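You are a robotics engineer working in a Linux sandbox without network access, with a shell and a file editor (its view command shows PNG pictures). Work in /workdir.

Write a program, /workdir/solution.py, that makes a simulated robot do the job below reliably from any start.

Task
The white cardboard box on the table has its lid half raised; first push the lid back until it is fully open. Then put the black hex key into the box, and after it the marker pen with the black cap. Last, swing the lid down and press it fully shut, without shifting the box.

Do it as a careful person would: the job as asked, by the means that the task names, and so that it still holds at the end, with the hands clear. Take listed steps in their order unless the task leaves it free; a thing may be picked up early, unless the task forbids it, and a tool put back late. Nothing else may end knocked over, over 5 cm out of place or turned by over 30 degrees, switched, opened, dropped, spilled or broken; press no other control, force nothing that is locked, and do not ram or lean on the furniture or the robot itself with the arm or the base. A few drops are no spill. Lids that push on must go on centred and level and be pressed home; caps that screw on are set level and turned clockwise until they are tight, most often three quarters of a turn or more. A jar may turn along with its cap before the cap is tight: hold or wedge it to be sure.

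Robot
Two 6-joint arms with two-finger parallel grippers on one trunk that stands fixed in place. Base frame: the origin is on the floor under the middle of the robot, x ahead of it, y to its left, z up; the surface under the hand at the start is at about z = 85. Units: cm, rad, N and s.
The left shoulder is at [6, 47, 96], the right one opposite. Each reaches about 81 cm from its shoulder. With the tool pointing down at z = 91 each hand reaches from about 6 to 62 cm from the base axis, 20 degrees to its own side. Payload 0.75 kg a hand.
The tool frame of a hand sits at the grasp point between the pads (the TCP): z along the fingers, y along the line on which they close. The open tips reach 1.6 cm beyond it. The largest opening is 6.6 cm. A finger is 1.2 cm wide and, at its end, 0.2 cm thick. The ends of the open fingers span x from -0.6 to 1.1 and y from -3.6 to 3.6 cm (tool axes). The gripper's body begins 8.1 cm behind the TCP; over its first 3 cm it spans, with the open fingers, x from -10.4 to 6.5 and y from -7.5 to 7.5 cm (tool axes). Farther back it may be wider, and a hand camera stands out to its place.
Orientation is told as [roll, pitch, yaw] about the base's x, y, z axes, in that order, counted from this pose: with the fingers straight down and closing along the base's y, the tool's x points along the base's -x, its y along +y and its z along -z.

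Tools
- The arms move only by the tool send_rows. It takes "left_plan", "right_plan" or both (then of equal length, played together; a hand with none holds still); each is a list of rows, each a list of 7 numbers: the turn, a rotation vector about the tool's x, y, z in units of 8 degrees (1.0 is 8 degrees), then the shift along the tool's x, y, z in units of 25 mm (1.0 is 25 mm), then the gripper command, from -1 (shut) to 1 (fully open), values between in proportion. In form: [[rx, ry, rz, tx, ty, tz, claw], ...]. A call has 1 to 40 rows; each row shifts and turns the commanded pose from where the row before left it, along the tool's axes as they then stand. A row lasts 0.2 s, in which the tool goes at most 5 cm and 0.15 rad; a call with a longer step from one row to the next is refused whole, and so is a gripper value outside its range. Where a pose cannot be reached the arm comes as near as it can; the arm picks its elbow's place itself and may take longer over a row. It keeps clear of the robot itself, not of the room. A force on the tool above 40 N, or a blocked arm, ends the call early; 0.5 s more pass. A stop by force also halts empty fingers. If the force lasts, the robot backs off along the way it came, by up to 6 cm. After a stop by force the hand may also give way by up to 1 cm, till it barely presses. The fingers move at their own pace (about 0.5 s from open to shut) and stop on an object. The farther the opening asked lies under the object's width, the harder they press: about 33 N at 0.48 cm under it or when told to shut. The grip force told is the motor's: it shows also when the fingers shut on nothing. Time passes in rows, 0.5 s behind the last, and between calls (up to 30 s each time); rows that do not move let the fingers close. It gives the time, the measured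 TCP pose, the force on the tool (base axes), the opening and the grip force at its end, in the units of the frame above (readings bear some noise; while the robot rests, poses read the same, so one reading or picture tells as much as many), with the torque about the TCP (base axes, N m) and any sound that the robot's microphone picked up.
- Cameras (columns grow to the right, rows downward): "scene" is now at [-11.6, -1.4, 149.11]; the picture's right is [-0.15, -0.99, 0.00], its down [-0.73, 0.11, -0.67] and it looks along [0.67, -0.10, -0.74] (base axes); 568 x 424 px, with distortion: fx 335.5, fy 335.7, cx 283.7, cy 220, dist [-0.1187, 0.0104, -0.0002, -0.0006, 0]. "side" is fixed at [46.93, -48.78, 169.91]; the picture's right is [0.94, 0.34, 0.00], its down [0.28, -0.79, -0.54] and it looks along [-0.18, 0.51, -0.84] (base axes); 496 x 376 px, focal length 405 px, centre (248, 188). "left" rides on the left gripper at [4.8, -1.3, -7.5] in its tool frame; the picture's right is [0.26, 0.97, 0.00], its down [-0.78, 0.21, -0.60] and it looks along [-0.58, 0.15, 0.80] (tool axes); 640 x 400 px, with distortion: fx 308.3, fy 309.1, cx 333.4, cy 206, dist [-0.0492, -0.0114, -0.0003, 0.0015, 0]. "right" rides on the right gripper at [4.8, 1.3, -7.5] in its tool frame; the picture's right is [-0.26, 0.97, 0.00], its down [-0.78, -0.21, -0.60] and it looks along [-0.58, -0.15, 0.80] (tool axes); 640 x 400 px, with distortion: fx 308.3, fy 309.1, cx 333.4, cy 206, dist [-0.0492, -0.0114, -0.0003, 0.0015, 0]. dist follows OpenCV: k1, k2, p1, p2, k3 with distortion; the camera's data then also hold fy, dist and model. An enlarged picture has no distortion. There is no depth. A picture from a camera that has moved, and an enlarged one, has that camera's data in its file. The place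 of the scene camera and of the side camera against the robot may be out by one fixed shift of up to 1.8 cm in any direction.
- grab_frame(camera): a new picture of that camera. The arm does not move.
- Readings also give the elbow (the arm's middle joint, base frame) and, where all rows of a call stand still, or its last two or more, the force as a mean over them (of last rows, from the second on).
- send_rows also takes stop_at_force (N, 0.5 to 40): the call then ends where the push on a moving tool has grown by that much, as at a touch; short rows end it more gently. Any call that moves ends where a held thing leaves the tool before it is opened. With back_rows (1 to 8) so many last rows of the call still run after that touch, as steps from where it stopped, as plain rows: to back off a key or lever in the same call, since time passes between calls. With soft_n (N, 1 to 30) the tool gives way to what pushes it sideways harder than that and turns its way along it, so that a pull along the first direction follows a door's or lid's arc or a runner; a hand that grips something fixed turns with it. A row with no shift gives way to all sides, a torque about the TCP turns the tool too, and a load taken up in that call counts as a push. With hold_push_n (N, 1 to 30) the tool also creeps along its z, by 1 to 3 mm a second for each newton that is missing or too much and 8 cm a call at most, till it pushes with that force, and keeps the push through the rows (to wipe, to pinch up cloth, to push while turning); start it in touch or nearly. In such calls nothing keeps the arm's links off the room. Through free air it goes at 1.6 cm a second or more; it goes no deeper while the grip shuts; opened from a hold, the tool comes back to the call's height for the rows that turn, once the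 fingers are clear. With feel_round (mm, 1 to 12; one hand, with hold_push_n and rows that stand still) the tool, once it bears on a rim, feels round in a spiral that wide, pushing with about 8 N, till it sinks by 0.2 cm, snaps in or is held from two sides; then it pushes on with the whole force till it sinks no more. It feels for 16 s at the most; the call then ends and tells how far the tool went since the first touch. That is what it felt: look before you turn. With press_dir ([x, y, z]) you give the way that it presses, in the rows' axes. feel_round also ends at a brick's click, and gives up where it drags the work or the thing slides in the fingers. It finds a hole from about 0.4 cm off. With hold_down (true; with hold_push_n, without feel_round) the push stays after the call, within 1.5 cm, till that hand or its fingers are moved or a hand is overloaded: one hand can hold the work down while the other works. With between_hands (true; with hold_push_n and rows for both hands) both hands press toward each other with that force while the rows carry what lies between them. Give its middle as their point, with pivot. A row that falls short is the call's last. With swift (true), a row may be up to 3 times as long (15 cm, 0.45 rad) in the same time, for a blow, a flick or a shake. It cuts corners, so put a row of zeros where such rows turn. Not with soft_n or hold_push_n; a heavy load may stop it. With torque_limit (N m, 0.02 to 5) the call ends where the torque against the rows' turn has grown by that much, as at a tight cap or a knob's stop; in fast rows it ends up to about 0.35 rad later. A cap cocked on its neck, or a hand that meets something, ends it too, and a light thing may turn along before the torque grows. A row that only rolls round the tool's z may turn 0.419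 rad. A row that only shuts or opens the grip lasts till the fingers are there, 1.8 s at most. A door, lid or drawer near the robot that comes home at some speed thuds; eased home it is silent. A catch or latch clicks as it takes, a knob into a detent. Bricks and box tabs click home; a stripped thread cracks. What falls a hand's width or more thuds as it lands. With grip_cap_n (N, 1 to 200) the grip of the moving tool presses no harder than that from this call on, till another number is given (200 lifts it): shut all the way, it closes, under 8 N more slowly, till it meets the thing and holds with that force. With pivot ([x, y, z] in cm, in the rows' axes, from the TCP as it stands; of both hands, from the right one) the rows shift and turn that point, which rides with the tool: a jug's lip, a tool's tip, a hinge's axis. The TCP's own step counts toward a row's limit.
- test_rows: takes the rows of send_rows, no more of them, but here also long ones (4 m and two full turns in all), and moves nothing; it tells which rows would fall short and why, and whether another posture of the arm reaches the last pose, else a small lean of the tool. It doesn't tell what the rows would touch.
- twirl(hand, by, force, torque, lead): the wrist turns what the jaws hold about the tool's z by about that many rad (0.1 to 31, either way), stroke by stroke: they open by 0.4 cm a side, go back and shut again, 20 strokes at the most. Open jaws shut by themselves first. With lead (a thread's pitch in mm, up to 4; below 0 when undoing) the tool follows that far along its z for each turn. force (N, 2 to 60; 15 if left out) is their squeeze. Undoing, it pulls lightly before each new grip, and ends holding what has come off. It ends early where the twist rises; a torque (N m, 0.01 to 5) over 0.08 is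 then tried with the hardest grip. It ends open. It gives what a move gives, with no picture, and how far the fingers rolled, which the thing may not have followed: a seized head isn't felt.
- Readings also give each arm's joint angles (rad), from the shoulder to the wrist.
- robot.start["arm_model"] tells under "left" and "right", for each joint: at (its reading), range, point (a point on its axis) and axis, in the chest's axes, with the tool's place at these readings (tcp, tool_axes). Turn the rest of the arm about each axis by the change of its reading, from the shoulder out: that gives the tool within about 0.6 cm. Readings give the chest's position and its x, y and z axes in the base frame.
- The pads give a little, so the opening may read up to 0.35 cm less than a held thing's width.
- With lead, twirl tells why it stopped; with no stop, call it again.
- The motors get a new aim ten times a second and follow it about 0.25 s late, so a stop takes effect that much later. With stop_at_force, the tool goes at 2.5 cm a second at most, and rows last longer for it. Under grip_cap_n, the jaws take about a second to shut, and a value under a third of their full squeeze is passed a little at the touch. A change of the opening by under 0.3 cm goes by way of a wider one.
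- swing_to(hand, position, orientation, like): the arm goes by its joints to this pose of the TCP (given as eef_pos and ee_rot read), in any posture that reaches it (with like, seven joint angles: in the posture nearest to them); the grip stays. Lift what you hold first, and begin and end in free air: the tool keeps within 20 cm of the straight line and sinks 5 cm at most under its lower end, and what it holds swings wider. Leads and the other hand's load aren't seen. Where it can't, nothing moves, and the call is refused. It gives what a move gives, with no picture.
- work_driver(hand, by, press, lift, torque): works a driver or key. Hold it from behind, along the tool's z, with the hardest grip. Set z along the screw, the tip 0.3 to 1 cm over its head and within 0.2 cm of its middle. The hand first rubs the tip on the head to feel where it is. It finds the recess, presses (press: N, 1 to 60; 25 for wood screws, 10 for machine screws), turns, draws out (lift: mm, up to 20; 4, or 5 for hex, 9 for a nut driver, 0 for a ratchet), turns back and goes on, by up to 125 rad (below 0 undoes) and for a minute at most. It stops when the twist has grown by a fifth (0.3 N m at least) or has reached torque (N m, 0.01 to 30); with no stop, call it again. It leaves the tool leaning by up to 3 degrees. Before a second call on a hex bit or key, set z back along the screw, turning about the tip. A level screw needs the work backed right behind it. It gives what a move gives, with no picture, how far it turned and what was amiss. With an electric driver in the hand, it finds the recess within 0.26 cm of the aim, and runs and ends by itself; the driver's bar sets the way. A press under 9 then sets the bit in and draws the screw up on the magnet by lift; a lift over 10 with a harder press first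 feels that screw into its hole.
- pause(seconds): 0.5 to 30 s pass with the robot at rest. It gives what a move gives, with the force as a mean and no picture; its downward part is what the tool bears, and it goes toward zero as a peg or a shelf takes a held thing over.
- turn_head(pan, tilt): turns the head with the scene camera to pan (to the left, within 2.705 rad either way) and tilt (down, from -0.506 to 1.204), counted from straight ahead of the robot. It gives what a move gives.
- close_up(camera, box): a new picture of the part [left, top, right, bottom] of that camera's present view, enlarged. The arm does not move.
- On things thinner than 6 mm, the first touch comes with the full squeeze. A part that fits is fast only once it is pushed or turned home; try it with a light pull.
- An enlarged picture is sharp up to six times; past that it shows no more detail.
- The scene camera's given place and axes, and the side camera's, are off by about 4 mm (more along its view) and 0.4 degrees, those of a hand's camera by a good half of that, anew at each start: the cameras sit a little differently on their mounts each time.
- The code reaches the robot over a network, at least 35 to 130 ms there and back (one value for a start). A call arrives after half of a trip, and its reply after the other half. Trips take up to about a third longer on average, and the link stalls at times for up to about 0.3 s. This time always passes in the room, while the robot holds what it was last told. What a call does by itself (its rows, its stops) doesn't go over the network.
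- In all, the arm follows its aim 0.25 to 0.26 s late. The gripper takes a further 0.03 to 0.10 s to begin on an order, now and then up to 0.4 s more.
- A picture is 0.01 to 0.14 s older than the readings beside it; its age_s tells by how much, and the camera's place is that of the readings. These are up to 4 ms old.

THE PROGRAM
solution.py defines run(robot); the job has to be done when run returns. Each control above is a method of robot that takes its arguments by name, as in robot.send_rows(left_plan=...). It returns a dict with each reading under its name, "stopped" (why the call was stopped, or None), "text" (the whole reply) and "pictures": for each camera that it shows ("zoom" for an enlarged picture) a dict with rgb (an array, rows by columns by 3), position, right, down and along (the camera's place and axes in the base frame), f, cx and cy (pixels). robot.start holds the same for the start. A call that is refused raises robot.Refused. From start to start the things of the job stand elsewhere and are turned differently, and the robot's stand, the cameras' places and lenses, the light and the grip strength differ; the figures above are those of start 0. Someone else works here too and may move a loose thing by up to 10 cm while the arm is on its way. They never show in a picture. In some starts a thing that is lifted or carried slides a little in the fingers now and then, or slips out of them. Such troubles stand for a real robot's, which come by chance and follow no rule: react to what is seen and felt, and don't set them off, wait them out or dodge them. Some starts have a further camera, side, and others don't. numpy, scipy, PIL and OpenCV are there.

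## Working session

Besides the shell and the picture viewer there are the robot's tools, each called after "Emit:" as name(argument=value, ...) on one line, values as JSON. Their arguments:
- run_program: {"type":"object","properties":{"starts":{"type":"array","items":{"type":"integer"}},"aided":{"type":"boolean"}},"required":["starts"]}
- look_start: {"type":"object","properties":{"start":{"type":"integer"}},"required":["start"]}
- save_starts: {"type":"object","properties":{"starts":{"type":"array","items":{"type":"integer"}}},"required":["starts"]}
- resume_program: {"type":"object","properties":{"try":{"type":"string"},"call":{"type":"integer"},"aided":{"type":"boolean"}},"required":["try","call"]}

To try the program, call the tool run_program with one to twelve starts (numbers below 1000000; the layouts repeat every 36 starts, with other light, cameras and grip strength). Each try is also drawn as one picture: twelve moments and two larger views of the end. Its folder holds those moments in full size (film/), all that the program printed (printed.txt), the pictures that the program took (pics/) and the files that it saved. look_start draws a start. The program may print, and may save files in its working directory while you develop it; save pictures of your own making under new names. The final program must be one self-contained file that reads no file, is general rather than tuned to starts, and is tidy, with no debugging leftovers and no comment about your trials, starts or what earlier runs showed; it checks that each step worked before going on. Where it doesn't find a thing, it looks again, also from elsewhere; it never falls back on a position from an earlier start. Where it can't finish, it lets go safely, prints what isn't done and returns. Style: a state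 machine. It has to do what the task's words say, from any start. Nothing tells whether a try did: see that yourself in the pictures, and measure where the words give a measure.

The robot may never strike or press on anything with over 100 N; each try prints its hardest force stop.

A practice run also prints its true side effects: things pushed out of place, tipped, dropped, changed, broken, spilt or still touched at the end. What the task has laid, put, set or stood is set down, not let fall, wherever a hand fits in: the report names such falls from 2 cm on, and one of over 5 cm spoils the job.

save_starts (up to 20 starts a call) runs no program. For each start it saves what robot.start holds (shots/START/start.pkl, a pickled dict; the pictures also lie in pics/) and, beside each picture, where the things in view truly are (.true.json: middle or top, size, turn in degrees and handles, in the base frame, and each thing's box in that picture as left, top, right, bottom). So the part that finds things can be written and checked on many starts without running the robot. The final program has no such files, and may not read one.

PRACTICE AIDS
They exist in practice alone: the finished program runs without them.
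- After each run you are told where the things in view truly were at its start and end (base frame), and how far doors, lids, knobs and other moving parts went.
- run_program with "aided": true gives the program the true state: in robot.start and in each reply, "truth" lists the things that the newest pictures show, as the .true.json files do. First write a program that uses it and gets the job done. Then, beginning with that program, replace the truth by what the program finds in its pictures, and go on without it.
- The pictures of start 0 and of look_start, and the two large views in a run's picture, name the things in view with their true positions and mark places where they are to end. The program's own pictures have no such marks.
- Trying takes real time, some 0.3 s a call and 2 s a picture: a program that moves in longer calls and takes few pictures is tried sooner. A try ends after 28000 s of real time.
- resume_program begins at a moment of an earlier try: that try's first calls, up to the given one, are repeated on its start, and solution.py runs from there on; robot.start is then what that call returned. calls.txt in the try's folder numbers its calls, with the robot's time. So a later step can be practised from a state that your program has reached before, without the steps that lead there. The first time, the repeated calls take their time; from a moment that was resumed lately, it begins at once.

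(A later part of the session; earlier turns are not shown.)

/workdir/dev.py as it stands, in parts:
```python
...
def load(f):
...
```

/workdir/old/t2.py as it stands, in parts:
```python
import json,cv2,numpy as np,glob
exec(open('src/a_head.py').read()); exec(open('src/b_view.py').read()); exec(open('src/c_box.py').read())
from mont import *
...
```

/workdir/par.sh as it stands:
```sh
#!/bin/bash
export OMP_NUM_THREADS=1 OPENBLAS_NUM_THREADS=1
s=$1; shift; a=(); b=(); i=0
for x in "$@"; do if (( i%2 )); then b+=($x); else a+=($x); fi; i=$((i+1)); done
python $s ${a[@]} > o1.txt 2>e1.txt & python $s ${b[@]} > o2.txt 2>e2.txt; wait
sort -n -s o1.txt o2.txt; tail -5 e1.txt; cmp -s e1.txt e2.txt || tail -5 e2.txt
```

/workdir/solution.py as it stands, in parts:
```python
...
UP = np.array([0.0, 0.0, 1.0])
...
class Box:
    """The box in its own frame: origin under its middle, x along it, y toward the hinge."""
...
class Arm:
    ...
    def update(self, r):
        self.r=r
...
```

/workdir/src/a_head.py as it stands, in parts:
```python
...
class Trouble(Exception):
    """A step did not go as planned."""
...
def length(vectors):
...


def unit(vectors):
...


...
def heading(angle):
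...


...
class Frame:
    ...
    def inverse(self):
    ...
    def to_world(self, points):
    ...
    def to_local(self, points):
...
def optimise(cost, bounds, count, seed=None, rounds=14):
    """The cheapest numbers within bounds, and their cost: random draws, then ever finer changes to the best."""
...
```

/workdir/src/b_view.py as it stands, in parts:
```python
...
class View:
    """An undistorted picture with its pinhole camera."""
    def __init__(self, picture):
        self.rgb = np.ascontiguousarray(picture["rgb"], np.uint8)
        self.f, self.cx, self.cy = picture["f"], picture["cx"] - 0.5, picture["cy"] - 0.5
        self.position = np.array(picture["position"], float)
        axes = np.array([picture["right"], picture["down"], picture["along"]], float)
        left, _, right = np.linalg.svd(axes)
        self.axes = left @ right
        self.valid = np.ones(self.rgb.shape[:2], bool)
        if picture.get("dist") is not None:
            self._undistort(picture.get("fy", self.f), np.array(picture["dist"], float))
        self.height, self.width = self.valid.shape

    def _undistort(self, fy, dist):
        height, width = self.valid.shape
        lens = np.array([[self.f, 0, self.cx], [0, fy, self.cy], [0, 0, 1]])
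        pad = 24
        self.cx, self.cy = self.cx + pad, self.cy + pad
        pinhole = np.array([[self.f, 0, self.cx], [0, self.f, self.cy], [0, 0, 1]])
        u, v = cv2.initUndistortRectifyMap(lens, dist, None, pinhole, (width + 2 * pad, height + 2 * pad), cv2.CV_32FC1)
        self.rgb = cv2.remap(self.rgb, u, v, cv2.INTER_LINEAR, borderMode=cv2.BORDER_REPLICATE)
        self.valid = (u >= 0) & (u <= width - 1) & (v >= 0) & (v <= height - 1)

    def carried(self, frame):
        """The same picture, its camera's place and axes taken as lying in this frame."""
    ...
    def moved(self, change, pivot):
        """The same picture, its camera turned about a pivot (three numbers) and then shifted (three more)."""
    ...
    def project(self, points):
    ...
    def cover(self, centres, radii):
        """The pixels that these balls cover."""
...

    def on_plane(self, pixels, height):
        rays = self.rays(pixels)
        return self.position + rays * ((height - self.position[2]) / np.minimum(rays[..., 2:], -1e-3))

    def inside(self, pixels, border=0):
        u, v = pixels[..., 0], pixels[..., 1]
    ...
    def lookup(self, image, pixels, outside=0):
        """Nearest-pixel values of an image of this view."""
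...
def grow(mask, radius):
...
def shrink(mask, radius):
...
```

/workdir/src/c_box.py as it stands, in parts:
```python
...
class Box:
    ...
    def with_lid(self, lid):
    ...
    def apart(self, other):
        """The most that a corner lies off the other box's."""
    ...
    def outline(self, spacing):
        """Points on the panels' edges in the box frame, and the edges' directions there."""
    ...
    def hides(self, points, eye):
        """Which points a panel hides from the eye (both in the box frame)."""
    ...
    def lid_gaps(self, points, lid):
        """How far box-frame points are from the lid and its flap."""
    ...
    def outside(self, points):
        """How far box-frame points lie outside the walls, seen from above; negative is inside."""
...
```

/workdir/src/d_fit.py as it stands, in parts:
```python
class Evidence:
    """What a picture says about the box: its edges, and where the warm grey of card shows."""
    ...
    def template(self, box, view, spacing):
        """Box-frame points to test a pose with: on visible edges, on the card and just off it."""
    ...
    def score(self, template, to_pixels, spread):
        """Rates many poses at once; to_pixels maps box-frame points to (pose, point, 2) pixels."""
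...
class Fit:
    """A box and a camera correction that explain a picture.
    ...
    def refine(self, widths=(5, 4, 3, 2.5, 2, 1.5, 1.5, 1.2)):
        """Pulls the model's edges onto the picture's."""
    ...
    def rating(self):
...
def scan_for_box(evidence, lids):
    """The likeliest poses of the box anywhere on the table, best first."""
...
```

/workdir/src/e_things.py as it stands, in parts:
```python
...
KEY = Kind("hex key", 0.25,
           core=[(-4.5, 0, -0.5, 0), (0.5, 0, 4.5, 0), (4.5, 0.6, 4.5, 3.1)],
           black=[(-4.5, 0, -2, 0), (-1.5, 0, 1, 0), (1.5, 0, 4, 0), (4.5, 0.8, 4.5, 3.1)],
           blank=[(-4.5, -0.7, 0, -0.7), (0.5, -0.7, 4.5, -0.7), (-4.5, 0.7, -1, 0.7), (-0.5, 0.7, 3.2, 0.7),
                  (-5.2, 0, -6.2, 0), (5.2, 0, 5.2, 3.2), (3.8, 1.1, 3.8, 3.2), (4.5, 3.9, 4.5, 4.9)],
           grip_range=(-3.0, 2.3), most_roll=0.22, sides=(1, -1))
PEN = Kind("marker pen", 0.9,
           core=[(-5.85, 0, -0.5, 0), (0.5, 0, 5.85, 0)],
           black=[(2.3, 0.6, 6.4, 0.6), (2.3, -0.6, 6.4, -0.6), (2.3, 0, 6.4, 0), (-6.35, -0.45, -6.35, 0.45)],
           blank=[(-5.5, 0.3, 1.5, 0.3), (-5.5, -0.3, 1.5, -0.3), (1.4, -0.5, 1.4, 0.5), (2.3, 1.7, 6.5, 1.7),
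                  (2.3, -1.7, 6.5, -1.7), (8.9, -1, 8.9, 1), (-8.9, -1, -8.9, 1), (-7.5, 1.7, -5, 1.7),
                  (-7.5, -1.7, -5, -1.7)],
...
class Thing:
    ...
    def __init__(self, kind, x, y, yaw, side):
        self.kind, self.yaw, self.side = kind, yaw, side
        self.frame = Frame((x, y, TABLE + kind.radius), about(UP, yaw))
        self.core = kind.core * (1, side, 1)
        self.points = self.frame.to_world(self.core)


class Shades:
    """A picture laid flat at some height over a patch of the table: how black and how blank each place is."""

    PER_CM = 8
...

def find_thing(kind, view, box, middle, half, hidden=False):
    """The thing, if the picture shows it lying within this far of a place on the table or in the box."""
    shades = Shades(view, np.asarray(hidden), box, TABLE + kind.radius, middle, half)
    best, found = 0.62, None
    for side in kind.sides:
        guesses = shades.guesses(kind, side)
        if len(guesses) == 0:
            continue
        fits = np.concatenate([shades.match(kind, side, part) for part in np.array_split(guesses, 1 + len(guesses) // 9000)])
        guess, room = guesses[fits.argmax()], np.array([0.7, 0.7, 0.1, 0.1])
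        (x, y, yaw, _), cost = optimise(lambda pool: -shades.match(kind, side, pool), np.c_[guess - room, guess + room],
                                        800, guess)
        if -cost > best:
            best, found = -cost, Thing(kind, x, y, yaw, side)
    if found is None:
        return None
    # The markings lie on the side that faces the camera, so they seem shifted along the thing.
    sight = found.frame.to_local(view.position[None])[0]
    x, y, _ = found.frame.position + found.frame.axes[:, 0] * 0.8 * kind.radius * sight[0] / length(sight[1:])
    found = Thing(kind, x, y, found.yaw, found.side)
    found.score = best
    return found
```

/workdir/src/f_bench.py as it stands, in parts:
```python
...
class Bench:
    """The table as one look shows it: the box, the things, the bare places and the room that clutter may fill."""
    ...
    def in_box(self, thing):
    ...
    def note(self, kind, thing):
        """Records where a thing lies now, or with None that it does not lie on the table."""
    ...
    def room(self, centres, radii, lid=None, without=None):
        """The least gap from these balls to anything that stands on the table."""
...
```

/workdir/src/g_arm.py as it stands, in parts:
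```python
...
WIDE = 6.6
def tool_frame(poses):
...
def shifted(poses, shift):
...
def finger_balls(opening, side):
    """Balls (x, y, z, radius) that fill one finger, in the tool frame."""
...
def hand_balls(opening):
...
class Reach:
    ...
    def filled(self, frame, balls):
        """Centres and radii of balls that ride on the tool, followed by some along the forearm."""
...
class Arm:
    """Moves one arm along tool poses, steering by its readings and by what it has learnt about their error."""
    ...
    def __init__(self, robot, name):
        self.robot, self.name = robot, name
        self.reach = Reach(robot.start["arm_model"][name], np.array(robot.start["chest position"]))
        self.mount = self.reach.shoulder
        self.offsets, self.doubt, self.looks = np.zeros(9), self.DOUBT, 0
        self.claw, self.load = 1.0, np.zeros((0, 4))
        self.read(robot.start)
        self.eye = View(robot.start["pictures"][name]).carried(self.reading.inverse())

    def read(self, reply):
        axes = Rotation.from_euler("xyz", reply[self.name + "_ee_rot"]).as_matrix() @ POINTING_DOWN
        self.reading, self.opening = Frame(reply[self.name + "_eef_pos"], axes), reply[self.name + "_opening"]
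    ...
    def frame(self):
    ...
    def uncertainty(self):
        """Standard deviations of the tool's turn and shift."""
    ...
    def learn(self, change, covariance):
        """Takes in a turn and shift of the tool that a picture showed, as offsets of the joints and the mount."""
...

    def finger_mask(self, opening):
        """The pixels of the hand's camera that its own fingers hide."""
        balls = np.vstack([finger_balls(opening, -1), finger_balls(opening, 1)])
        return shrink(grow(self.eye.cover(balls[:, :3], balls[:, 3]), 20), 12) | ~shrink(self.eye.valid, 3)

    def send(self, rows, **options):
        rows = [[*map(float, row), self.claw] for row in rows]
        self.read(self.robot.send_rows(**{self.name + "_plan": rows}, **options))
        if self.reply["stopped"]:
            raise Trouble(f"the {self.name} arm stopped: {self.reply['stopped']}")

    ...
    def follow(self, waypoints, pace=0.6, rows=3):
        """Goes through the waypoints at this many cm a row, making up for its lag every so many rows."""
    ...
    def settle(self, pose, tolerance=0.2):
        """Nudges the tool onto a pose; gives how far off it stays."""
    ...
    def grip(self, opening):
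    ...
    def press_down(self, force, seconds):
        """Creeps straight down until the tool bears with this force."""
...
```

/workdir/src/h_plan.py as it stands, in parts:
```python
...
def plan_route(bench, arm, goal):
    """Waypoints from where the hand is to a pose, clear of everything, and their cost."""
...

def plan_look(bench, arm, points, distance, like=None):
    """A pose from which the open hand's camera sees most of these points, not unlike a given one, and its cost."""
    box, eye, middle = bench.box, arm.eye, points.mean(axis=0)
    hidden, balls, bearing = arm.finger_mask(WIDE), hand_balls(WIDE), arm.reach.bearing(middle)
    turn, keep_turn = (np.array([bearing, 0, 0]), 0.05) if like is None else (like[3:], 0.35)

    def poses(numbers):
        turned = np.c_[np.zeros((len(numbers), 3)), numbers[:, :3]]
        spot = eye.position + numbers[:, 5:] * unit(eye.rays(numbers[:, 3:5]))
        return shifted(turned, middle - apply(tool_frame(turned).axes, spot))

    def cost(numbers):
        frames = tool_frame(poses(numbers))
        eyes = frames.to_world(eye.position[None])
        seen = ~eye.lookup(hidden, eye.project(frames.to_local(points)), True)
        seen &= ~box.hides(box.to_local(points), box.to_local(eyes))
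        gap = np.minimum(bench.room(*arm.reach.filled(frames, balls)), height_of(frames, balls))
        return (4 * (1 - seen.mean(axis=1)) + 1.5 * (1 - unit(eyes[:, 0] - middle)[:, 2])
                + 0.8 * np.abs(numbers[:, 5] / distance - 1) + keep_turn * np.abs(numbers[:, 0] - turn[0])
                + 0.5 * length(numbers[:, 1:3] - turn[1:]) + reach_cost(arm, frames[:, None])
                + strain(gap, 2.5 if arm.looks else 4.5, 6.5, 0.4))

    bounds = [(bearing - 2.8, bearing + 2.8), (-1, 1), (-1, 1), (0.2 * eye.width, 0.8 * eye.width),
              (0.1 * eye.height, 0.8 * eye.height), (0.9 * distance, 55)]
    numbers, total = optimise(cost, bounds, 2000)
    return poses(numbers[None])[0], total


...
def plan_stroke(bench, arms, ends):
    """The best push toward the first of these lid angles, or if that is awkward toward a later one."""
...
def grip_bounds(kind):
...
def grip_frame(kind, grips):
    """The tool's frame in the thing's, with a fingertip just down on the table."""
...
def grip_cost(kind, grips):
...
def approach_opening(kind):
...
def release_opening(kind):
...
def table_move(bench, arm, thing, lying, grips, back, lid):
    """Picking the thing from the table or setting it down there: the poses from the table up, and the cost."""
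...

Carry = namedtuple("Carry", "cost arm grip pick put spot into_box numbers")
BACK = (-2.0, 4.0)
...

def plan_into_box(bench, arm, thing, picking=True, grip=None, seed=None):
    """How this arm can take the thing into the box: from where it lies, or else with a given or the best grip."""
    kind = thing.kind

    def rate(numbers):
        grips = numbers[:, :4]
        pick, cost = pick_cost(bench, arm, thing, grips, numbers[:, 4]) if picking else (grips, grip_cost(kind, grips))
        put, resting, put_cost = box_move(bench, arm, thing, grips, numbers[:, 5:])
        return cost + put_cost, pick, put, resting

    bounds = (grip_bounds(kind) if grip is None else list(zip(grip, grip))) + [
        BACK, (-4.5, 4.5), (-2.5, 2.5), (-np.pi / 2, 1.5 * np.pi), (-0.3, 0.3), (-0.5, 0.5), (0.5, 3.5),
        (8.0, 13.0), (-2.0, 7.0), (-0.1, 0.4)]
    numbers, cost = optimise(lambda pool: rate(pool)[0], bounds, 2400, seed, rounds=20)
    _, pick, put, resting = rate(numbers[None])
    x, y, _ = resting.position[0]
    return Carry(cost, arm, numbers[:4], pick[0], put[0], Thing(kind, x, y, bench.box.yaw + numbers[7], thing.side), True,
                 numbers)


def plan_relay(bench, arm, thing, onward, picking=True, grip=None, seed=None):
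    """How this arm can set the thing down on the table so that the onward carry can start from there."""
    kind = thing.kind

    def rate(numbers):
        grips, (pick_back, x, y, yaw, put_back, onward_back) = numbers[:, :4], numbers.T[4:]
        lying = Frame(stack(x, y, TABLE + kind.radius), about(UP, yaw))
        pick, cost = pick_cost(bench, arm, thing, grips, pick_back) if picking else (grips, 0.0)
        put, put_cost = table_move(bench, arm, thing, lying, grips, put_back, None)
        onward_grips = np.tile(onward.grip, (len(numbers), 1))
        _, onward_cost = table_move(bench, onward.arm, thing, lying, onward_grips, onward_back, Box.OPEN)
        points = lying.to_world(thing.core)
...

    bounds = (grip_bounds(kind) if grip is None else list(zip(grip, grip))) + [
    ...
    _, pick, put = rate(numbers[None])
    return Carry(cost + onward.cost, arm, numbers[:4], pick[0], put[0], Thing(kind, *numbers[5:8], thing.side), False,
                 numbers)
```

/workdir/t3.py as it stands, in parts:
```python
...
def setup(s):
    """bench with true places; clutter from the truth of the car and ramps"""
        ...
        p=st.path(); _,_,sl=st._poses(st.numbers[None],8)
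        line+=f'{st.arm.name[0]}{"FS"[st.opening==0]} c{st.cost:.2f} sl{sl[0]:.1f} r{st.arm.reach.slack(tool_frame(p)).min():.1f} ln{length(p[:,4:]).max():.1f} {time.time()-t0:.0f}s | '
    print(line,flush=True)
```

```bash
cd /workdir && python - <<'E'
p='src/b_view.py'; s=open(p).read()
s=s.replace('''        self.valid = np.ones(self.rgb.shape[:2], bool)
''','''        self.valid = np.ones(self.rgb.shape[:2], bool)
        self.source = np.indices(self.valid.shape)[::-1]
''')
s=s.replace('''        self.valid = (u >= 0) & (u <= width - 1) & (v >= 0) & (v <= height - 1)
''','''        self.valid, self.source = (u >= 0) & (u <= width - 1) & (v >= 0) & (v <= height - 1), np.array([u, v])
''')
s=s.replace('''    def on_plane(self, pixels, height):
        rays = self.rays(pixels)
        return self.position + rays * ((height - self.position[2]) / np.minimum(rays[..., 2:], -1e-3))

''','''    def window(self, points, margin):
        """Left, top, right and bottom of the part of the camera's own picture that holds these points."""
        pixels = self.project(points)
        (left, top), (right, bottom) = np.maximum([pixels.min(axis=0) - margin, pixels.max(axis=0) + margin], 0).astype(int)
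        u, v = self.source[:, top:bottom, left:right][:, self.valid[top:bottom, left:right]]
        return [int(u.min()), int(v.min()), int(u.max()), int(v.max())] if len(u) > 400 else None

''')
open(p,'w').write(s)
p='src/d_fit.py'; s=open(p).read()
s+='''

def likeliest_lid(evidence, box):
    """The box where it stands, with the lid angle that explains the picture best."""
    view = evidence.view
    return max((box.with_lid(lid) for lid in np.radians(np.arange(0, 154, 3))),
               key=lambda other: evidence.score(evidence.template(other, view, 1.5),
                                                lambda points: view.project(other.to_world(points))[None], 1)[0])


def find_box(view, last, lids):
    """The best fit of the box to a scene picture; where it was last is favoured."""
    evidence = Evidence(view)
    fits = [Fit(evidence, box, [1.5, 1.5, 0.1, 0.09, 0.003, 0.003, 0.003, 0, 0, 0.3]).search((3, 2, 1), 400)
            for box in scan_for_box(evidence, lids)]
    if last is not None:
        fits += [Fit(evidence, box, [0.5, 0.5, 0.03, 0.06, 0.002, 0.002, 0.002, 0, 0, 0.1]).search((2, 1), 300)
                 for box in (last, likeliest_lid(evidence, last))]
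    return max((fit.refine((3, 2, 1.5, 1.2, 1, 1)) for fit in fits), default=None,
               key=lambda fit: fit.rating() + 0.12 * (last is not None and fit.box.apart(last) < 1.0))
'''
open(p,'w').write(s)
E
cat > src/k_job.py <<'E'
# ---------------------------------------------------------------- the scene camera

class Lookout:
    """The camera on the head, with a correction of its tilt and height once the box has shown what they are."""

    def __init__(self, robot):
        self.robot, self.change, self.view = robot, None, None

    def face(self, pan):
        self.robot.turn_head(pan=pan, tilt=0.8)
        self.change = None

    def _corrected(self, picture):
        view = View(picture)
        return view if self.change is None else view.moved(self.change, view.position)

    def picture(self):
        self.view = self._corrected(self.robot.grab_frame(camera="scene")["pictures"]["scene"])
        return self.view

    def close_up(self, points, margin):
        window = self.view.window(points, margin)
        if window is None:
            raise Trouble("that place is out of the scene camera's sight")
        return self._corrected(self.robot.close_up(camera="scene", box=window)["pictures"]["zoom"])

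    def measure_box(self, rough):
        """The box from a close-up, or None if that does not bear out the rough guess."""
        evidence = Evidence(self.close_up(rough.to_world(rough.outline(3.0)[0]), 22), rough)
        camera = [0.006, 0.006, 0.006, 0, 0, 0.7] if self.change is None else [0] * 6
        fit = Fit(evidence, rough, [0.6, 0.6, 0.03, 0.06, *camera]).search((4, 2), 400).refine((4, 3, 2.5, 2, 2, 1.5, 1.5))
        self.fit = fit
        if fit.quality < 0.4:
            return None
        if self.change is None:
            self.change = fit.change[4:]
            self.view = self.view.moved(self.change, self.view.position)
        return fit.box

    def find(self, kind, box):
        """The thing, sought all over the table and confirmed in a close-up."""
        hidden = np.zeros_like(self.view.valid)
        for _ in range(3):
            rough = find_thing(kind, self.view, box, np.array([42.0, -8.0]), 56, hidden, least=0.5)
            if rough is None:
                return None
            middle = rough.frame.position
            around = middle + 14 * heading(np.arange(8) * np.pi / 4)
            thing = find_thing(kind, self.close_up(around, 4), box, middle, 18)
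            if thing is not None:
                return thing
            hidden |= self.view.cover(rough.points, np.full(len(rough.points), 1.5))
        return None


# ---------------------------------------------------------------- the job

State = Enum("State", "START SURVEY SEARCH OPEN FETCH SET_DOWN CLOSE RECOVER FINISH END")


class Job:
    """The state machine. SURVEY checks what has been achieved and picks the next action; actions return to it."""

    ORDER = (KEY, PEN)
    FULLY_OPEN, SHUT = Box.OPEN - np.radians(4), np.radians(2.5)
    TRIES = {State.SURVEY: 40, State.SEARCH: 5, State.OPEN: 6, State.FETCH: 14, State.SET_DOWN: 16, State.CLOSE: 9,
             State.RECOVER: 16}

    def __init__(self, robot):
        self.robot, self.lookout = robot, Lookout(robot)
        self.arms = [Arm(robot, name) for name in ("left", "right")]
        self.bench, self.kind, self.carry = None, None, None
        self.opened, self.stowed, self.pressed, self.shut = False, [], False, False
        self.reachable, self.tries, self.trust_box = set(), Counter(), False

    def run(self):
        steps = {State.START: self.start, State.SURVEY: self.survey, State.SEARCH: self.search,
                 State.OPEN: self.open_lid, State.FETCH: self.fetch, State.SET_DOWN: self.set_down,
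                 State.CLOSE: self.close_lid, State.RECOVER: self.recover, State.FINISH: self.finish}
        state = State.START
        while state is not State.END:
            self.tries[state] += 1
            if self.tries[state] > self.TRIES.get(state, 1):
                print(f"Giving up after too many tries at {state.name}.")
                state = State.FINISH
            try:
                state = steps[state]()
            except (Trouble, self.robot.Refused) as trouble:
                print(f"{state.name}: {trouble}")
                state = State.RECOVER

    # ---- moving about

    def travel(self, arm, goal, must=False):
        """Takes a hand to a pose by a clear way; if it must, by the best way there is."""
        for _ in range(3):
            route, cost = plan_route(self.bench, arm, goal)
            if cost < IMPOSSIBLE:
                break
        if cost >= IMPOSSIBLE and not must:
            raise Trouble(f"no clear way for the {arm.name} hand")
        arm.follow(route[:1], pace=1.5)
        arm.follow(route[1:2], pace=2.8, rows=5)
        arm.follow(route[2:], pace=1.5)

    def park(self, arms):
        for arm in arms:
            if length(arm.pose - arm.parking) > 3.5:
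                self.travel(arm, arm.parking, must=True)

    def look_at(self, arm, points, distance, like=None):
        """Takes the open hand to where its camera sees these points."""
        pose, cost = plan_look(self.bench, arm, points, distance, like)
        if cost >= IMPOSSIBLE:
            raise Trouble(f"the {arm.name} hand cannot get a view")
        self.park(other for other in self.arms if other is not arm)
        self.travel(arm, pose)
        arm.grip(WIDE)

    def look_for(self, arm, kind, middle, half, least=0.62):
        return find_thing(kind, arm.picture(), self.bench.box, middle, half, arm.finger_mask(WIDE), least)

    def check_box(self):
        """Makes sure that the box still stands where it was surveyed."""
        box = self.bench.box
        fit = None if self.trust_box else find_box(self.lookout.picture(), box, [box.lid])
        if fit is not None and fit.box.apart(box) > 1.2:
            self.trust_box = True
            raise Trouble("the box seems to have been moved")

    def calibrate(self, arm, like=None):
        """Measures the arm's error by looking at the box, from a pose like the one that it is to work in."""
        box = self.bench.box
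        wanted = arm.looks + (1 if arm.looks or like is None else 2)
        for attempt in range(4):
            self.look_at(arm, box.to_world(box.outline(4.0)[0]), 27 + 3 * attempt, like if arm.looks else None)
            self.check_box()
            fit = Fit(Evidence(arm.picture(), box), box, [0, 0, 0, 0.03, *arm.uncertainty()], arm.frame.position)
            fit.search().refine()
            self.fit = fit
            if fit.quality > 0.45 and fit.seen > 0.3:
                arm.learn(fit.change[4:], fit.covariance[4:, 4:])
            if arm.looks >= wanted:
                return
        raise Trouble(f"the {arm.name} camera does not show the box clearly")

    # ---- looking

    def start(self):
        """Parks the hands. One that is out beside the bench is drawn back round the bench's post first."""
        for arm in self.arms:
            pose, way = arm.pose, []
            outward = np.sign(arm.mount[1])
            if outward * (pose[1] - arm.mount[1]) > 5:
                inside = arm.mount[1] + 11 * outward
                way = [np.r_[arm.mount[0] + 9, y, pose[2:]] for y in (outward * max(abs(pose[1]), abs(inside)), inside)]
            arm.follow(np.array(way + [arm.parking]), pace=2.5, rows=5)
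        self.lookout.face(-0.1)
        return State.SURVEY

    def locate_box(self):
        last = self.bench and self.bench.box
        lids = [Box.HALF_RAISED] if last is None else [last.lid]
        for pan in (None, -0.1, 0.35, -0.55):
            if pan is not None:
                self.lookout.face(pan)
                lids = np.radians([0, 40, 75, 110, 150])
            fit = find_box(self.lookout.picture(), last, lids)
            box = fit and self.lookout.measure_box(fit.box)
            if box:
                self.trust_box &= last is not None and box.apart(last) < 1.0
                return box
        raise Trouble("the box is nowhere to be seen")

    def survey(self):
        self.park(self.arms)
        box, things = self.locate_box(), {}
        for kind in self.ORDER:
            if kind not in self.stowed:
                thing = self.lookout.find(kind, box) or (self.bench and self.bench.things.get(kind))
                things.update({kind: thing} if thing else {})
        self.bench = Bench(self.lookout.view, box, things)
        return self.next_action()

    def next_action(self):
        bench = self.bench
        is_open = bench.box.lid > self.FULLY_OPEN
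        self.opened |= is_open
        waiting = [kind for kind in self.ORDER if kind not in self.stowed]
        if not waiting:
            self.shut = self.pressed and bench.box.lid < self.SHUT
            return State.FINISH if self.shut else State.CLOSE
        for self.kind in waiting[:1] if self.opened else waiting:
            if self.kind not in bench.things:
                return State.SEARCH
            if not self.opened and self.kind not in self.reachable:
                self.reachable.add(self.kind)
                if self.lid_would_hinder(bench.things[self.kind]):
                    return State.FETCH
        if not is_open:
            return State.OPEN
        if bench.in_box(bench.things[self.kind]):
            return self.note_stowed()
        return State.FETCH

    def note_stowed(self):
        print(f"The {self.kind.name} lies in the box.")
        self.stowed.append(self.kind)
        return self.next_action()

    def lid_would_hinder(self, thing):
        """Whether the thing is much easier to pick up now than with the lid open."""
        bench = self.bench
        if bench.box.lid_gaps(bench.box.to_local(thing.points), Box.OPEN).min() > 24:
            return False
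        now, later = (min(plan_pick(bench, arm, thing, lid) for arm in self.arms) for lid in (bench.box.lid, Box.OPEN))
        return later > now + 0.8

    def search(self):
        """Looks with the hands' cameras where the scene camera cannot, and then over the rest of the table."""
        bench, box = self.bench, self.bench.box
        places = bench.places[1::3, 1::3]
        hidden = grow(bench.behind_box, 3)[1::3, 1::3]
        near = np.min([length(places - arm.mount) for arm in self.arms], axis=0) < 74
        inside = box.outside(box.to_local(places)) < -0.5
        zones = [inside] if self.opened else []
        zones += [hidden & ~inside & near]
        zones += [bench.bare[1::3, 1::3] & near & (np.abs(places[..., 1] - y) < 14) for y in (-14, -40, 12)]
        for zone in zones:
            points = places[zone] + 0.4 * UP
            for _ in range(2):
                if len(points) < 6:
                    break
                arm = min(self.arms, key=lambda arm: plan_look(bench, arm, points, 30)[1])
                if not arm.looks:
                    self.calibrate(arm)
                self.look_at(arm, points, 30)
                thing = self.look_for(arm, self.kind, points.mean(axis=0), 32)
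                if thing is not None:
                    bench.note(self.kind, thing)
                    return State.SURVEY
                points = points[~sees(box, arm, arm.frame, points)]
        print(f"The {self.kind.name} was not found.")
        return State.SURVEY

    # ---- the lid

    def push_lid(self, ends):
        stroke = plan_stroke(self.bench, self.arms, ends)
        if stroke is None or stroke.cost >= IMPOSSIBLE:
            raise Trouble("no hand can get at the lid")
        arm, path = stroke.arm, stroke.path()
        self.stroke = stroke
        self.calibrate(arm, path[len(path) // 2])
        arm.grip(stroke.opening)
        self.travel(arm, path[0])
        self.check_box()
        arm.settle(path[0], 0.4)
        arm.follow(path[1:2])
        if arm.settle(path[1]) > 0.8:
            raise Trouble(f"the {arm.name} hand does not get to the lid")
        self.bench.box = self.bench.box.with_lid(stroke.end)
        arm.follow(path[2:-2], pace=0.5)
        if stroke.pressing:
            arm.press_down(5.0, 2.5)
            self.pressed = True
        elif stroke.end == Box.OPEN:
            arm.settle(shifted(path[-3], 0.3 * stroke.onward()))
        arm.follow(path[-2:])
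        self.trust_box = False
        return State.SURVEY

    def open_lid(self):
        lid = self.bench.box.lid
        return self.push_lid([Box.OPEN] + [(lid + Box.OPEN) / 2] * int(lid < np.radians(120)))

    def close_lid(self):
        lid = np.degrees(self.bench.box.lid)
        ends = [65, 100, 125] if lid > 95 else [0, 35]
        return self.push_lid([np.radians(end) for end in ends if end == 0 or end < lid - 12])

    # ---- the key and the pen

    def plan_carry(self, thing, arms, grip=None):
        """The best way to bring the thing into the box, or on toward it; with a grip, it is held already."""
        bench, picking = self.bench, grip is None
        arms = [arm for arm in arms if not picking or length(thing.frame.position - arm.mount) < 76]
        takers = [arm for arm in self.arms if length(bench.box.origin - arm.mount) < 76]
        plans = [plan_into_box(bench, arm, thing, picking, grip) for arm in arms if arm in takers and self.opened]
        if takers and not any(plan.cost < 1.6 for plan in plans):
            onward = min((plan_into_box(bench, arm, thing, picking=False) for arm in takers), key=lambda plan: plan.cost)
            plans += [plan_relay(bench, arm, thing, onward, picking, grip) for arm in arms]
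        self.plans = plans
        relays = self.tries[thing.kind]
        carry = min(plans, key=lambda plan: plan.cost + (plan.onward is not None) * (0.2 + 1.5 * relays), default=None)
        if carry is None or carry.cost >= IMPOSSIBLE:
            raise Trouble(f"no way found to carry the {thing.kind.name}")
        return carry

    def fetch(self):
        bench, kind = self.bench, self.kind
        expected = bench.things[kind]
        carry = self.plan_carry(expected, self.arms)
        arm = carry.arm
        if carry.onward is None or not arm.looks:
            self.calibrate(arm, carry.put[0] if carry.onward is None else None)
        self.look_at(arm, expected.surroundings(), 20, carry.pick[0])
        thing = self.look_for(arm, kind, expected.frame.position, 20)
        bench.note(kind, thing)
        if thing is None or length(thing.points - expected.points).max() > 3.5:
            raise Trouble(f"the {kind.name} is not where it was")
        carry = replan(bench, carry, thing)
        if carry.cost >= IMPOSSIBLE:
            raise Trouble(f"the {kind.name} cannot be picked up as planned")
        arm.grip(approach_opening(kind))
        self.travel(arm, carry.pick[-1])
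        self.lower(arm, carry.pick)
        arm.grip(2 * kind.radius + 0.7)
        arm.press_down(2.0, 1.0)
        arm.grip(0.0)
        if not self.holds(arm, kind):
            arm.grip(release_opening(kind))
            arm.follow(carry.pick[1:])
            raise Trouble(f"the fingers missed the {kind.name}")
        self.carry = carry
        bench.note(kind, None)
        arm.load = np.c_[grip_frame(kind, carry.grip).to_local(thing.core), np.full(len(thing.core), kind.radius)]
        arm.follow(carry.pick[1:], pace=0.8)
        return State.SET_DOWN

    @staticmethod
    def holds(arm, kind):
        return arm.claw == -1 and max(0.1, 2 * kind.radius - 0.7) < arm.opening < 2 * kind.radius + 0.5

    @staticmethod
    def lower(arm, poses):
        """Comes down along these poses (lowest first) until a fingertip rests lightly on the table."""
        arm.settle(poses[-1], 0.4)
        arm.follow(poses[-2:0:-1], pace=0.8)
        if arm.settle(poses[1]) > 1.0:
            raise Trouble(f"the {arm.name} hand does not get down to the table")
        arm.follow((poses[0] + 0.5 * (poses[1] - poses[0]))[None])
        arm.press_down(2.0, 2.0)

    def set_down(self):
        carry, kind = self.carry, self.kind
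        arm, poses = carry.arm, carry.put
        self.travel(arm, poses[-1])
        self.check_box()
        if not self.holds(arm, kind):
            raise Trouble(f"the {kind.name} is no longer in the hand")
        if carry.onward is None:
            arm.settle(poses[-1], 0.3)
            arm.follow(poses[-2:0:-1])
            if arm.settle(poses[0]) > 1.0:
                raise Trouble(f"the {arm.name} hand does not get down into the box")
        else:
            self.lower(arm, poses)
            self.tries[kind] += 1
        self.let_go(arm)
        arm.follow(poses[1:])
        self.trust_box = False
        self.bench.note(kind, carry.spot)
        if carry.onward is None:
            self.look_at(arm, carry.spot.surroundings(), 24, poses[0])
            self.bench.note(kind, self.look_for(arm, kind, self.bench.box.origin, 14, least=0.55))
        return State.SURVEY

    def let_go(self, arm):
        arm.grip(release_opening(self.kind))
        self.carry, arm.load = None, arm.load[:0]

    # ---- when things go wrong, and the end

    def recover(self):
        """Goes on with a thing that is still held, by a new plan; otherwise starts afresh with a survey."""
        if self.bench is None:
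            return State.SURVEY if self.tries[State.SURVEY] else State.FINISH
        if self.carry is None:
            return State.SURVEY
        arm = self.carry.arm
        if not self.holds(arm, self.kind):
            self.carry, arm.load = None, arm.load[:0]
            return State.SURVEY
        self.park([arm])
        box = self.locate_box()
        self.bench = Bench(self.lookout.view, box, self.bench.things)
        self.carry = self.plan_carry(self.carry.spot, [arm], self.carry.grip)
        return State.SET_DOWN

    def finish(self):
        """Lays down what is held, clears the hands and tells how far the job has got."""
        try:
            if self.carry is not None:
                arm = self.carry.arm
                self.travel(arm, self.carry.pick[-1], must=True)
                self.lower(arm, self.carry.pick)
                self.let_go(arm)
            if self.bench is not None:
                self.park(self.arms)
        except (Trouble, self.robot.Refused) as trouble:
            print(f"FINISH: {trouble}")
        missing = ["opening the lid"] * (not self.opened)
        missing += [f"putting the {kind.name} into the box" for kind in self.ORDER if kind not in self.stowed]
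        missing += ["pressing the lid shut"] * (not self.shut)
        print("Not done: " + ", ".join(missing) + "." if missing else "Done: key and pen are in the box, its lid is shut.")
        return State.END


def run(robot):
    Job(robot).run()
E
python - <<'E'
p='/workdir/src/e_things.py'; s=open(p).read()
s=s.replace("hidden=False):","hidden=False, least=0.62):").replace("best, found = 0.62, None","best, found = least, None")
s=s.replace('''        self.points = self.frame.to_world(self.core)
''','''        self.points = self.frame.to_world(self.core)

    def surroundings(self):
        """Points on the thing and just round it, all of which a look at it should take in."""
        return self.frame.to_world(self.kind.blank[:, [0, -1]].reshape(-1, 3) * (1.1, 1.3 * self.side, 1))
''')
open(p,'w').write(s)
p='/workdir/src/h_plan.py'; s=open(p).read()
s=s.replace('''def plan_look(bench''','''def sees(box, arm, frames, points):
    """Which points the camera of the open hand sees from these frames."""
    hidden = arm.eye.lookup(arm.behind_fingers, arm.eye.project(frames.to_local(points)), True)
    return ~hidden & ~box.hides(box.to_local(points), box.to_local(frames.to_world(arm.eye.position[None])))


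def plan_look(bench''')
s=s.replace('''    box, eye, middle = bench.box, arm.eye, points.mean(axis=0)
    hidden, balls, bearing = arm.finger_mask(WIDE), hand_balls(WIDE), arm.reach.bearing(middle)
''','''    eye, middle = arm.eye, points.mean(axis=0)
    balls, bearing = hand_balls(WIDE), arm.reach.bearing(middle)
''')
s=s.replace('''        eyes = frames.to_world(eye.position[None])
        seen = ~eye.lookup(hidden, eye.project(frames.to_local(points)), True)
        seen &= ~box.hides(box.to_local(points), box.to_local(eyes))
''','''        seen, sight = sees(bench.box, arm, frames, points), unit(frames.to_world(eye.position[None])[:, 0] - middle)
''').replace("unit(eyes[:, 0] - middle)[:, 2]","sight[:, 2]")
s=s.replace('"cost arm grip pick put spot into_box numbers"','"cost arm grip pick put spot onward numbers"')
s=s.replace("thing.side), True,\n","thing.side), None,\n").replace("thing.side), False,\n","thing.side), onward,\n")
s=s.replace('''def plan_into_box(''','''def plan_pick(bench, arm, thing, lid):
    """The cost of the easiest way to pick the thing up with the lid at this angle."""
    def cost(numbers):
        grips = numbers[:, :4]
        return table_move(bench, arm, thing, thing.frame, grips, numbers[:, 4], lid)[1] + grip_cost(thing.kind, grips)

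    return optimise(cost, grip_bounds(thing.kind) + [BACK], 800)[1]


def plan_into_box(''')
s+='''

def replan(bench, carry, thing):
    """The same kind of carry, for the thing as it has now been seen to lie."""
    if carry.onward is None:
        return plan_into_box(bench, carry.arm, thing, seed=carry.numbers)
    return plan_relay(bench, carry.arm, thing, carry.onward, seed=carry.numbers)
'''
open(p,'w').write(s)
p='/workdir/src/g_arm.py'; s=open(p).read()
i=s.index('    def finger_mask'); j=s.index('    def send(self')
s=s[:i]+s[j:]
s=s.replace('''.carried(self.reading.inverse())
''','''.carried(self.reading.inverse())
        fingers = np.vstack([finger_balls(WIDE, -1), finger_balls(WIDE, 1)])
        self.behind_fingers = shrink(grow(self.eye.cover(fingers[:, :3], fingers[:, 3]), 20), 12) | ~self.eye.valid
''')
open(p,'w').write(s)
p='/workdir/src/k_job.py'; s=open(p).read()
s=s.replace("arm.finger_mask(WIDE)","arm.behind_fingers"); open(p,'w').write(s)
E
cat > t4.py <<'E'
from t3 import *
for s in map(int,sys.argv[1:]):
    b,arms=setup(s); d=np.radians
    j=Job.__new__(Job); j.arms=arms; j.bench=b; j.tries=Counter(); line=f'{s}: '
    for kind in (KEY,PEN):
        b.box=b.box.with_lid(d(75)); t0=time.time(); th=b.things[kind]
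        h=j.lid_would_hinder(th); j.opened=not h
        if not h: b.box=b.box.with_lid(d(150))
        line+=('H ' if h else '')
        for k in range(3):
            try: c=j.plan_carry(th,arms)
            except Trouble as e: line+='FAIL '+str([(p.arm.name[0],p.onward is None,round(p.cost,1)) for p in j.plans]); break
            g=c.grip
            line+=f'{c.arm.name[0]} c{c.cost:.1f} g{np.round(g[:3],1)}'.replace('  ',' ').replace(' ]',']').replace('[ ','[')
            if c.onward is None:
                fall=(tool_frame(c.put[0])@grip_frame(kind,g).inverse()).to_world(th.core)[:,2].mean()-85.15-kind.radius
                gap=b.room(*c.arm.reach.filled(tool_frame(c.put),hand_balls(release_opening(kind))),Box.OPEN,kind).min()
                line+=f' fall{fall:.1f} gap{gap:.1f}'; break
            line+=f'->{np.round(c.spot.frame.position[:2]).astype(int)} '; th=c.spot; b.note(kind,th); j.tries[kind]+=1; j.opened=True; b.box=b.box.with_lid(d(150))
        line+=f' {time.time()-t0:.0f}s | '; b.note(kind,None)
    print(line,flush=True)
E
./par.sh t4.py $(seq 0 35)
```

```text
0: r c1.4 g[0.5 0.1 0.] fall1.4 gap1.2 2s | r c0.9 g[0.4 -0.1 0.]->[30 -5] l c0.8 g[0.7 0.1 -0.1] fall0.8 gap1.3 6s | 
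1: l c1.1 g[2.3 0.2 0.] fall1.0 gap1.3 1s | r c1.1 g[-0.2 -0.1 0.]->[32 -3] l c1.0 g[-0.6 -0.1 0.1] fall0.8 gap1.1 3s | 
2: FAIL [('l', True, np.float64(21.2)), ('l', False, np.float64(38.4)), ('r', False, np.float64(14.2))] 5s | FAIL [('r', False, np.float64(13.9))] 2s | 
3: FAIL [('r', True, np.float64(13.2)), ('r', False, np.float64(18.6))] 4s | FAIL [('r', True, np.float64(13.5)), ('r', False, np.float64(16.6))] 4s | 
4: FAIL [('l', True, np.float64(19.2)), ('r', True, np.float64(12.8)), ('l', False, np.float64(21.4)), ('r', False, np.float64(13.0))] 6s | r c2.6 g[-0.5 0.3 -0.1]->[39 -4] l c1.7 g[0.9 -0.3 0.] fall1.1 gap1.1 9s | 
5: l c3.7 g[-2.8 -0.6 -0.2] fall1.6 gap1.0 5s | FAIL [('r', False, np.float64(14.8))] 2s | 
6: FAIL [('l', True, np.float64(15.6)), ('r', True, np.float64(15.1)), ('l', False, np.float64(14.8)), ('r', False, np.float64(31.5))] 6s | r c1.7 g[0.3 -0.4 0.1] fall1.1 gap0.8 4s | 
7: FAIL [('l', True, np.float64(15.8)), ('r', True, np.float64(13.5)), ('l', False, np.float64(31.1)), ('r', False, np.float64(18.6))] 6s | FAIL [('r', True, np.float64(14.4)), ('r', False, np.float64(18.4))] 3s | 
8: r c5.2 g[-2. -0.6 -0.2] fall2.1 gap0.5 4s | r c4.2 g[0.9 0.5 -0.2] fall2.6 gap0.7 4s | 
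9: l c2.3 g[-0.7 -0.3 -0.2] fall1.1 gap1.5 7s | r c1.0 g[0.4 0.1 -0.]->[34 -2] l c0.9 g[-0.7 -0.  0.1] fall0.8 gap1.1 6s | 
10: H l c3.1 g[2.3 0.6 0.1]->[41 16] l c1.5 g[0.8 -0.2 -0.1] fall1.3 gap1.1 7s | r c3.8 g[-2.2 -0.6 0.3]->[42 13] l c1.8 g[-2.6 -0.4 0.1] fall1.2 gap1.1 10s | 
11: FAIL [('r', True, np.float64(22.8)), ('r', False, np.float64(20.5))] 4s | FAIL [('r', True, np.float64(23.9)), ('r', False, np.float64(19.2))] 3s | 
12: FAIL [('l', True, np.float64(18.6)), ('r', True, np.float64(13.4)), ('l', False, np.float64(36.4)), ('r', False, np.float64(15.7))] 7s | FAIL [('r', True, np.float64(13.9)), ('r', False, np.float64(19.8))] 4s | 
13: r c2.4 g[0.4 0.3 0.1] fall1.8 gap1.0 4s | r c2.9 g[-2.3 -0.3 -0.1] fall1.6 gap0.7 3s | 
14: l c1.6 g[0.8 0.4 0.] fall1.3 gap1.3 7s | r c5.4 g[-1.8 -0.4 -0.3] fall2.4 gap0.5 3s | 
15: r c3.4 g[0.8 -0.4 0.1] fall2.2 gap0.7 7s | r c3.7 g[-0.2 -0.3 0.2] fall2.3 gap0.7 3s | 
16: r c0.9 g[1.2 0.1 0.] fall0.8 gap1.1 2s | r c0.9 g[0.9 0.2 0.] fall0.8 gap1.1 1s | 
17: l c2.1 g[-2.1 -0.4 -0.2] fall1.1 gap1.4 7s | r c2.1 g[0.9 0.2 0.1]->[34 -4] l c1.3 g[-1.2 -0.1 0.1] fall1.0 gap1.3 6s | 
18: r c1.2 g[1.5 0.1 0.] fall0.9 gap1.1 1s | r c1.5 g[0.8 0.3 -0.] fall1.3 gap1.0 1s | 
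19: r c1.7 g[-0.4 0.2 -0.] fall1.4 gap1.0 4s | r c2.2 g[0.6 -0.3 0.1] fall1.5 gap0.8 4s | 
20: H FAIL [('r', False, np.float64(14.2))] 3s | r c3.9 g[-0.1 -0.3 -0.4] fall2.1 gap0.8 4s | 
21: r c1.4 g[-2.3 -0.4 0.] fall1.0 gap1.1 2s | r c2.0 g[0.8 0.5 0.2] fall1.4 gap1.1 4s | 
22: r c2.2 g[1.2 0.1 -0.1] fall1.6 gap0.9 3s | r c2.9 g[0.7 0.3 -0.1] fall1.8 gap0.7 3s | 
23: l c2.3 g[2.3 0.4 -0.1] fall1.4 gap1.2 7s | r c2.3 g[0.2 0. 0.1]->[39 -2] l c1.6 g[-0.9 -0.2 0.1] fall1.0 gap1.2 5s | 
24: r c0.8 g[-1. -0.3 -0.]->[35  3] l c0.5 g[0.2 -0.1 -0.] fall0.8 gap1.3 5s | r c1.3 g[0.9 0.2 -0.1]->[36  1] l c0.6 g[0.2 0.1 0.1] fall0.9 gap1.3 3s | 
25: r c0.9 g[0.7 0.2 0.]->[40  1] l c0.6 g[0.2 -0.1 0.] fall0.7 gap1.3 6s | r c1.2 g[-1.3 -0.2 0.]->[40  1] l c0.7 g[0.6 0.1 -0.1] fall0.9 gap1.3 6s | 
26: l c0.5 g[-0.4 -0.1 0.] fall0.8 gap1.5 3s | r c0.6 g[0.3 -0.1 -0.]->[32 -1] l c0.6 g[0.4 0.1 0.1] fall0.8 gap1.2 6s | 
27: r c1.4 g[0.7 -0.1 0.]->[34 -1] l c1.1 g[-0.4 -0.1 -0.] fall1.0 gap1.3 7s | r c2.2 g[-0.8 -0.1 0.3]->[35 -3] l c1.4 g[-0.9 0.1 -0.1] fall0.9 gap1.1 6s | 
28: r c2.3 g[-1. -0.5 -0.] fall1.5 gap0.9 4s | r c3.1 g[-2.9 -0.5 0.2] fall1.4 gap0.9 4s | 
29: FAIL [('l', True, np.float64(20.8)), ('l', False, np.float64(36.6)), ('r', False, np.float64(14.5))] 5s | FAIL [('l', True, np.float64(13.9)), ('l', False, np.float64(30.0)), ('r', False, np.float64(14.4))] 5s | 
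30: l c1.2 g[1.2 0.2 -0.1] fall1.0 gap1.3 3s | r c0.9 g[-0.1 0. -0.]->[30 -2] l c0.7 g[0.2 -0.  0.1] fall0.9 gap1.3 7s | 
31: r c1.4 g[-0.7 -0.3 0.] fall1.2 gap1.1 2s | r c1.7 g[0.9 0.4 0.1] fall1.4 gap1.1 4s | 
32: r c1.1 g[-1. -0.2 -0.] fall1.1 gap1.1 3s | r c2.1 g[-3. -0.2 0.1] fall1.1 gap1.1 3s | 
33: r c2.4 g[1.8 -0.1 -0.1]->[39 -4] l c1.2 g[0.3 -0.3 -0.] fall1.0 gap1.1 8s | r c1.3 g[0.8 0.1 0.]->[40 -1] l c1.1 g[-1.1 -0.2 0.1] fall1.0 gap1.2 5s | 
34: l c3.0 g[-2.3 -0.1 0.2] fall0.9 gap1.1 6s | r c3.5 g[-2.9 0.4 -0.1] fall2.2 gap0.7 3s | 
35: l c0.6 g[-0.5 -0.2 0.] fall0.8 gap1.4 2s | r c0.6 g[0.4 0.1 0.]->[32  0] l c0.6 g[-0.9 -0.  0.1] fall0.8 gap1.2 3s | 
```

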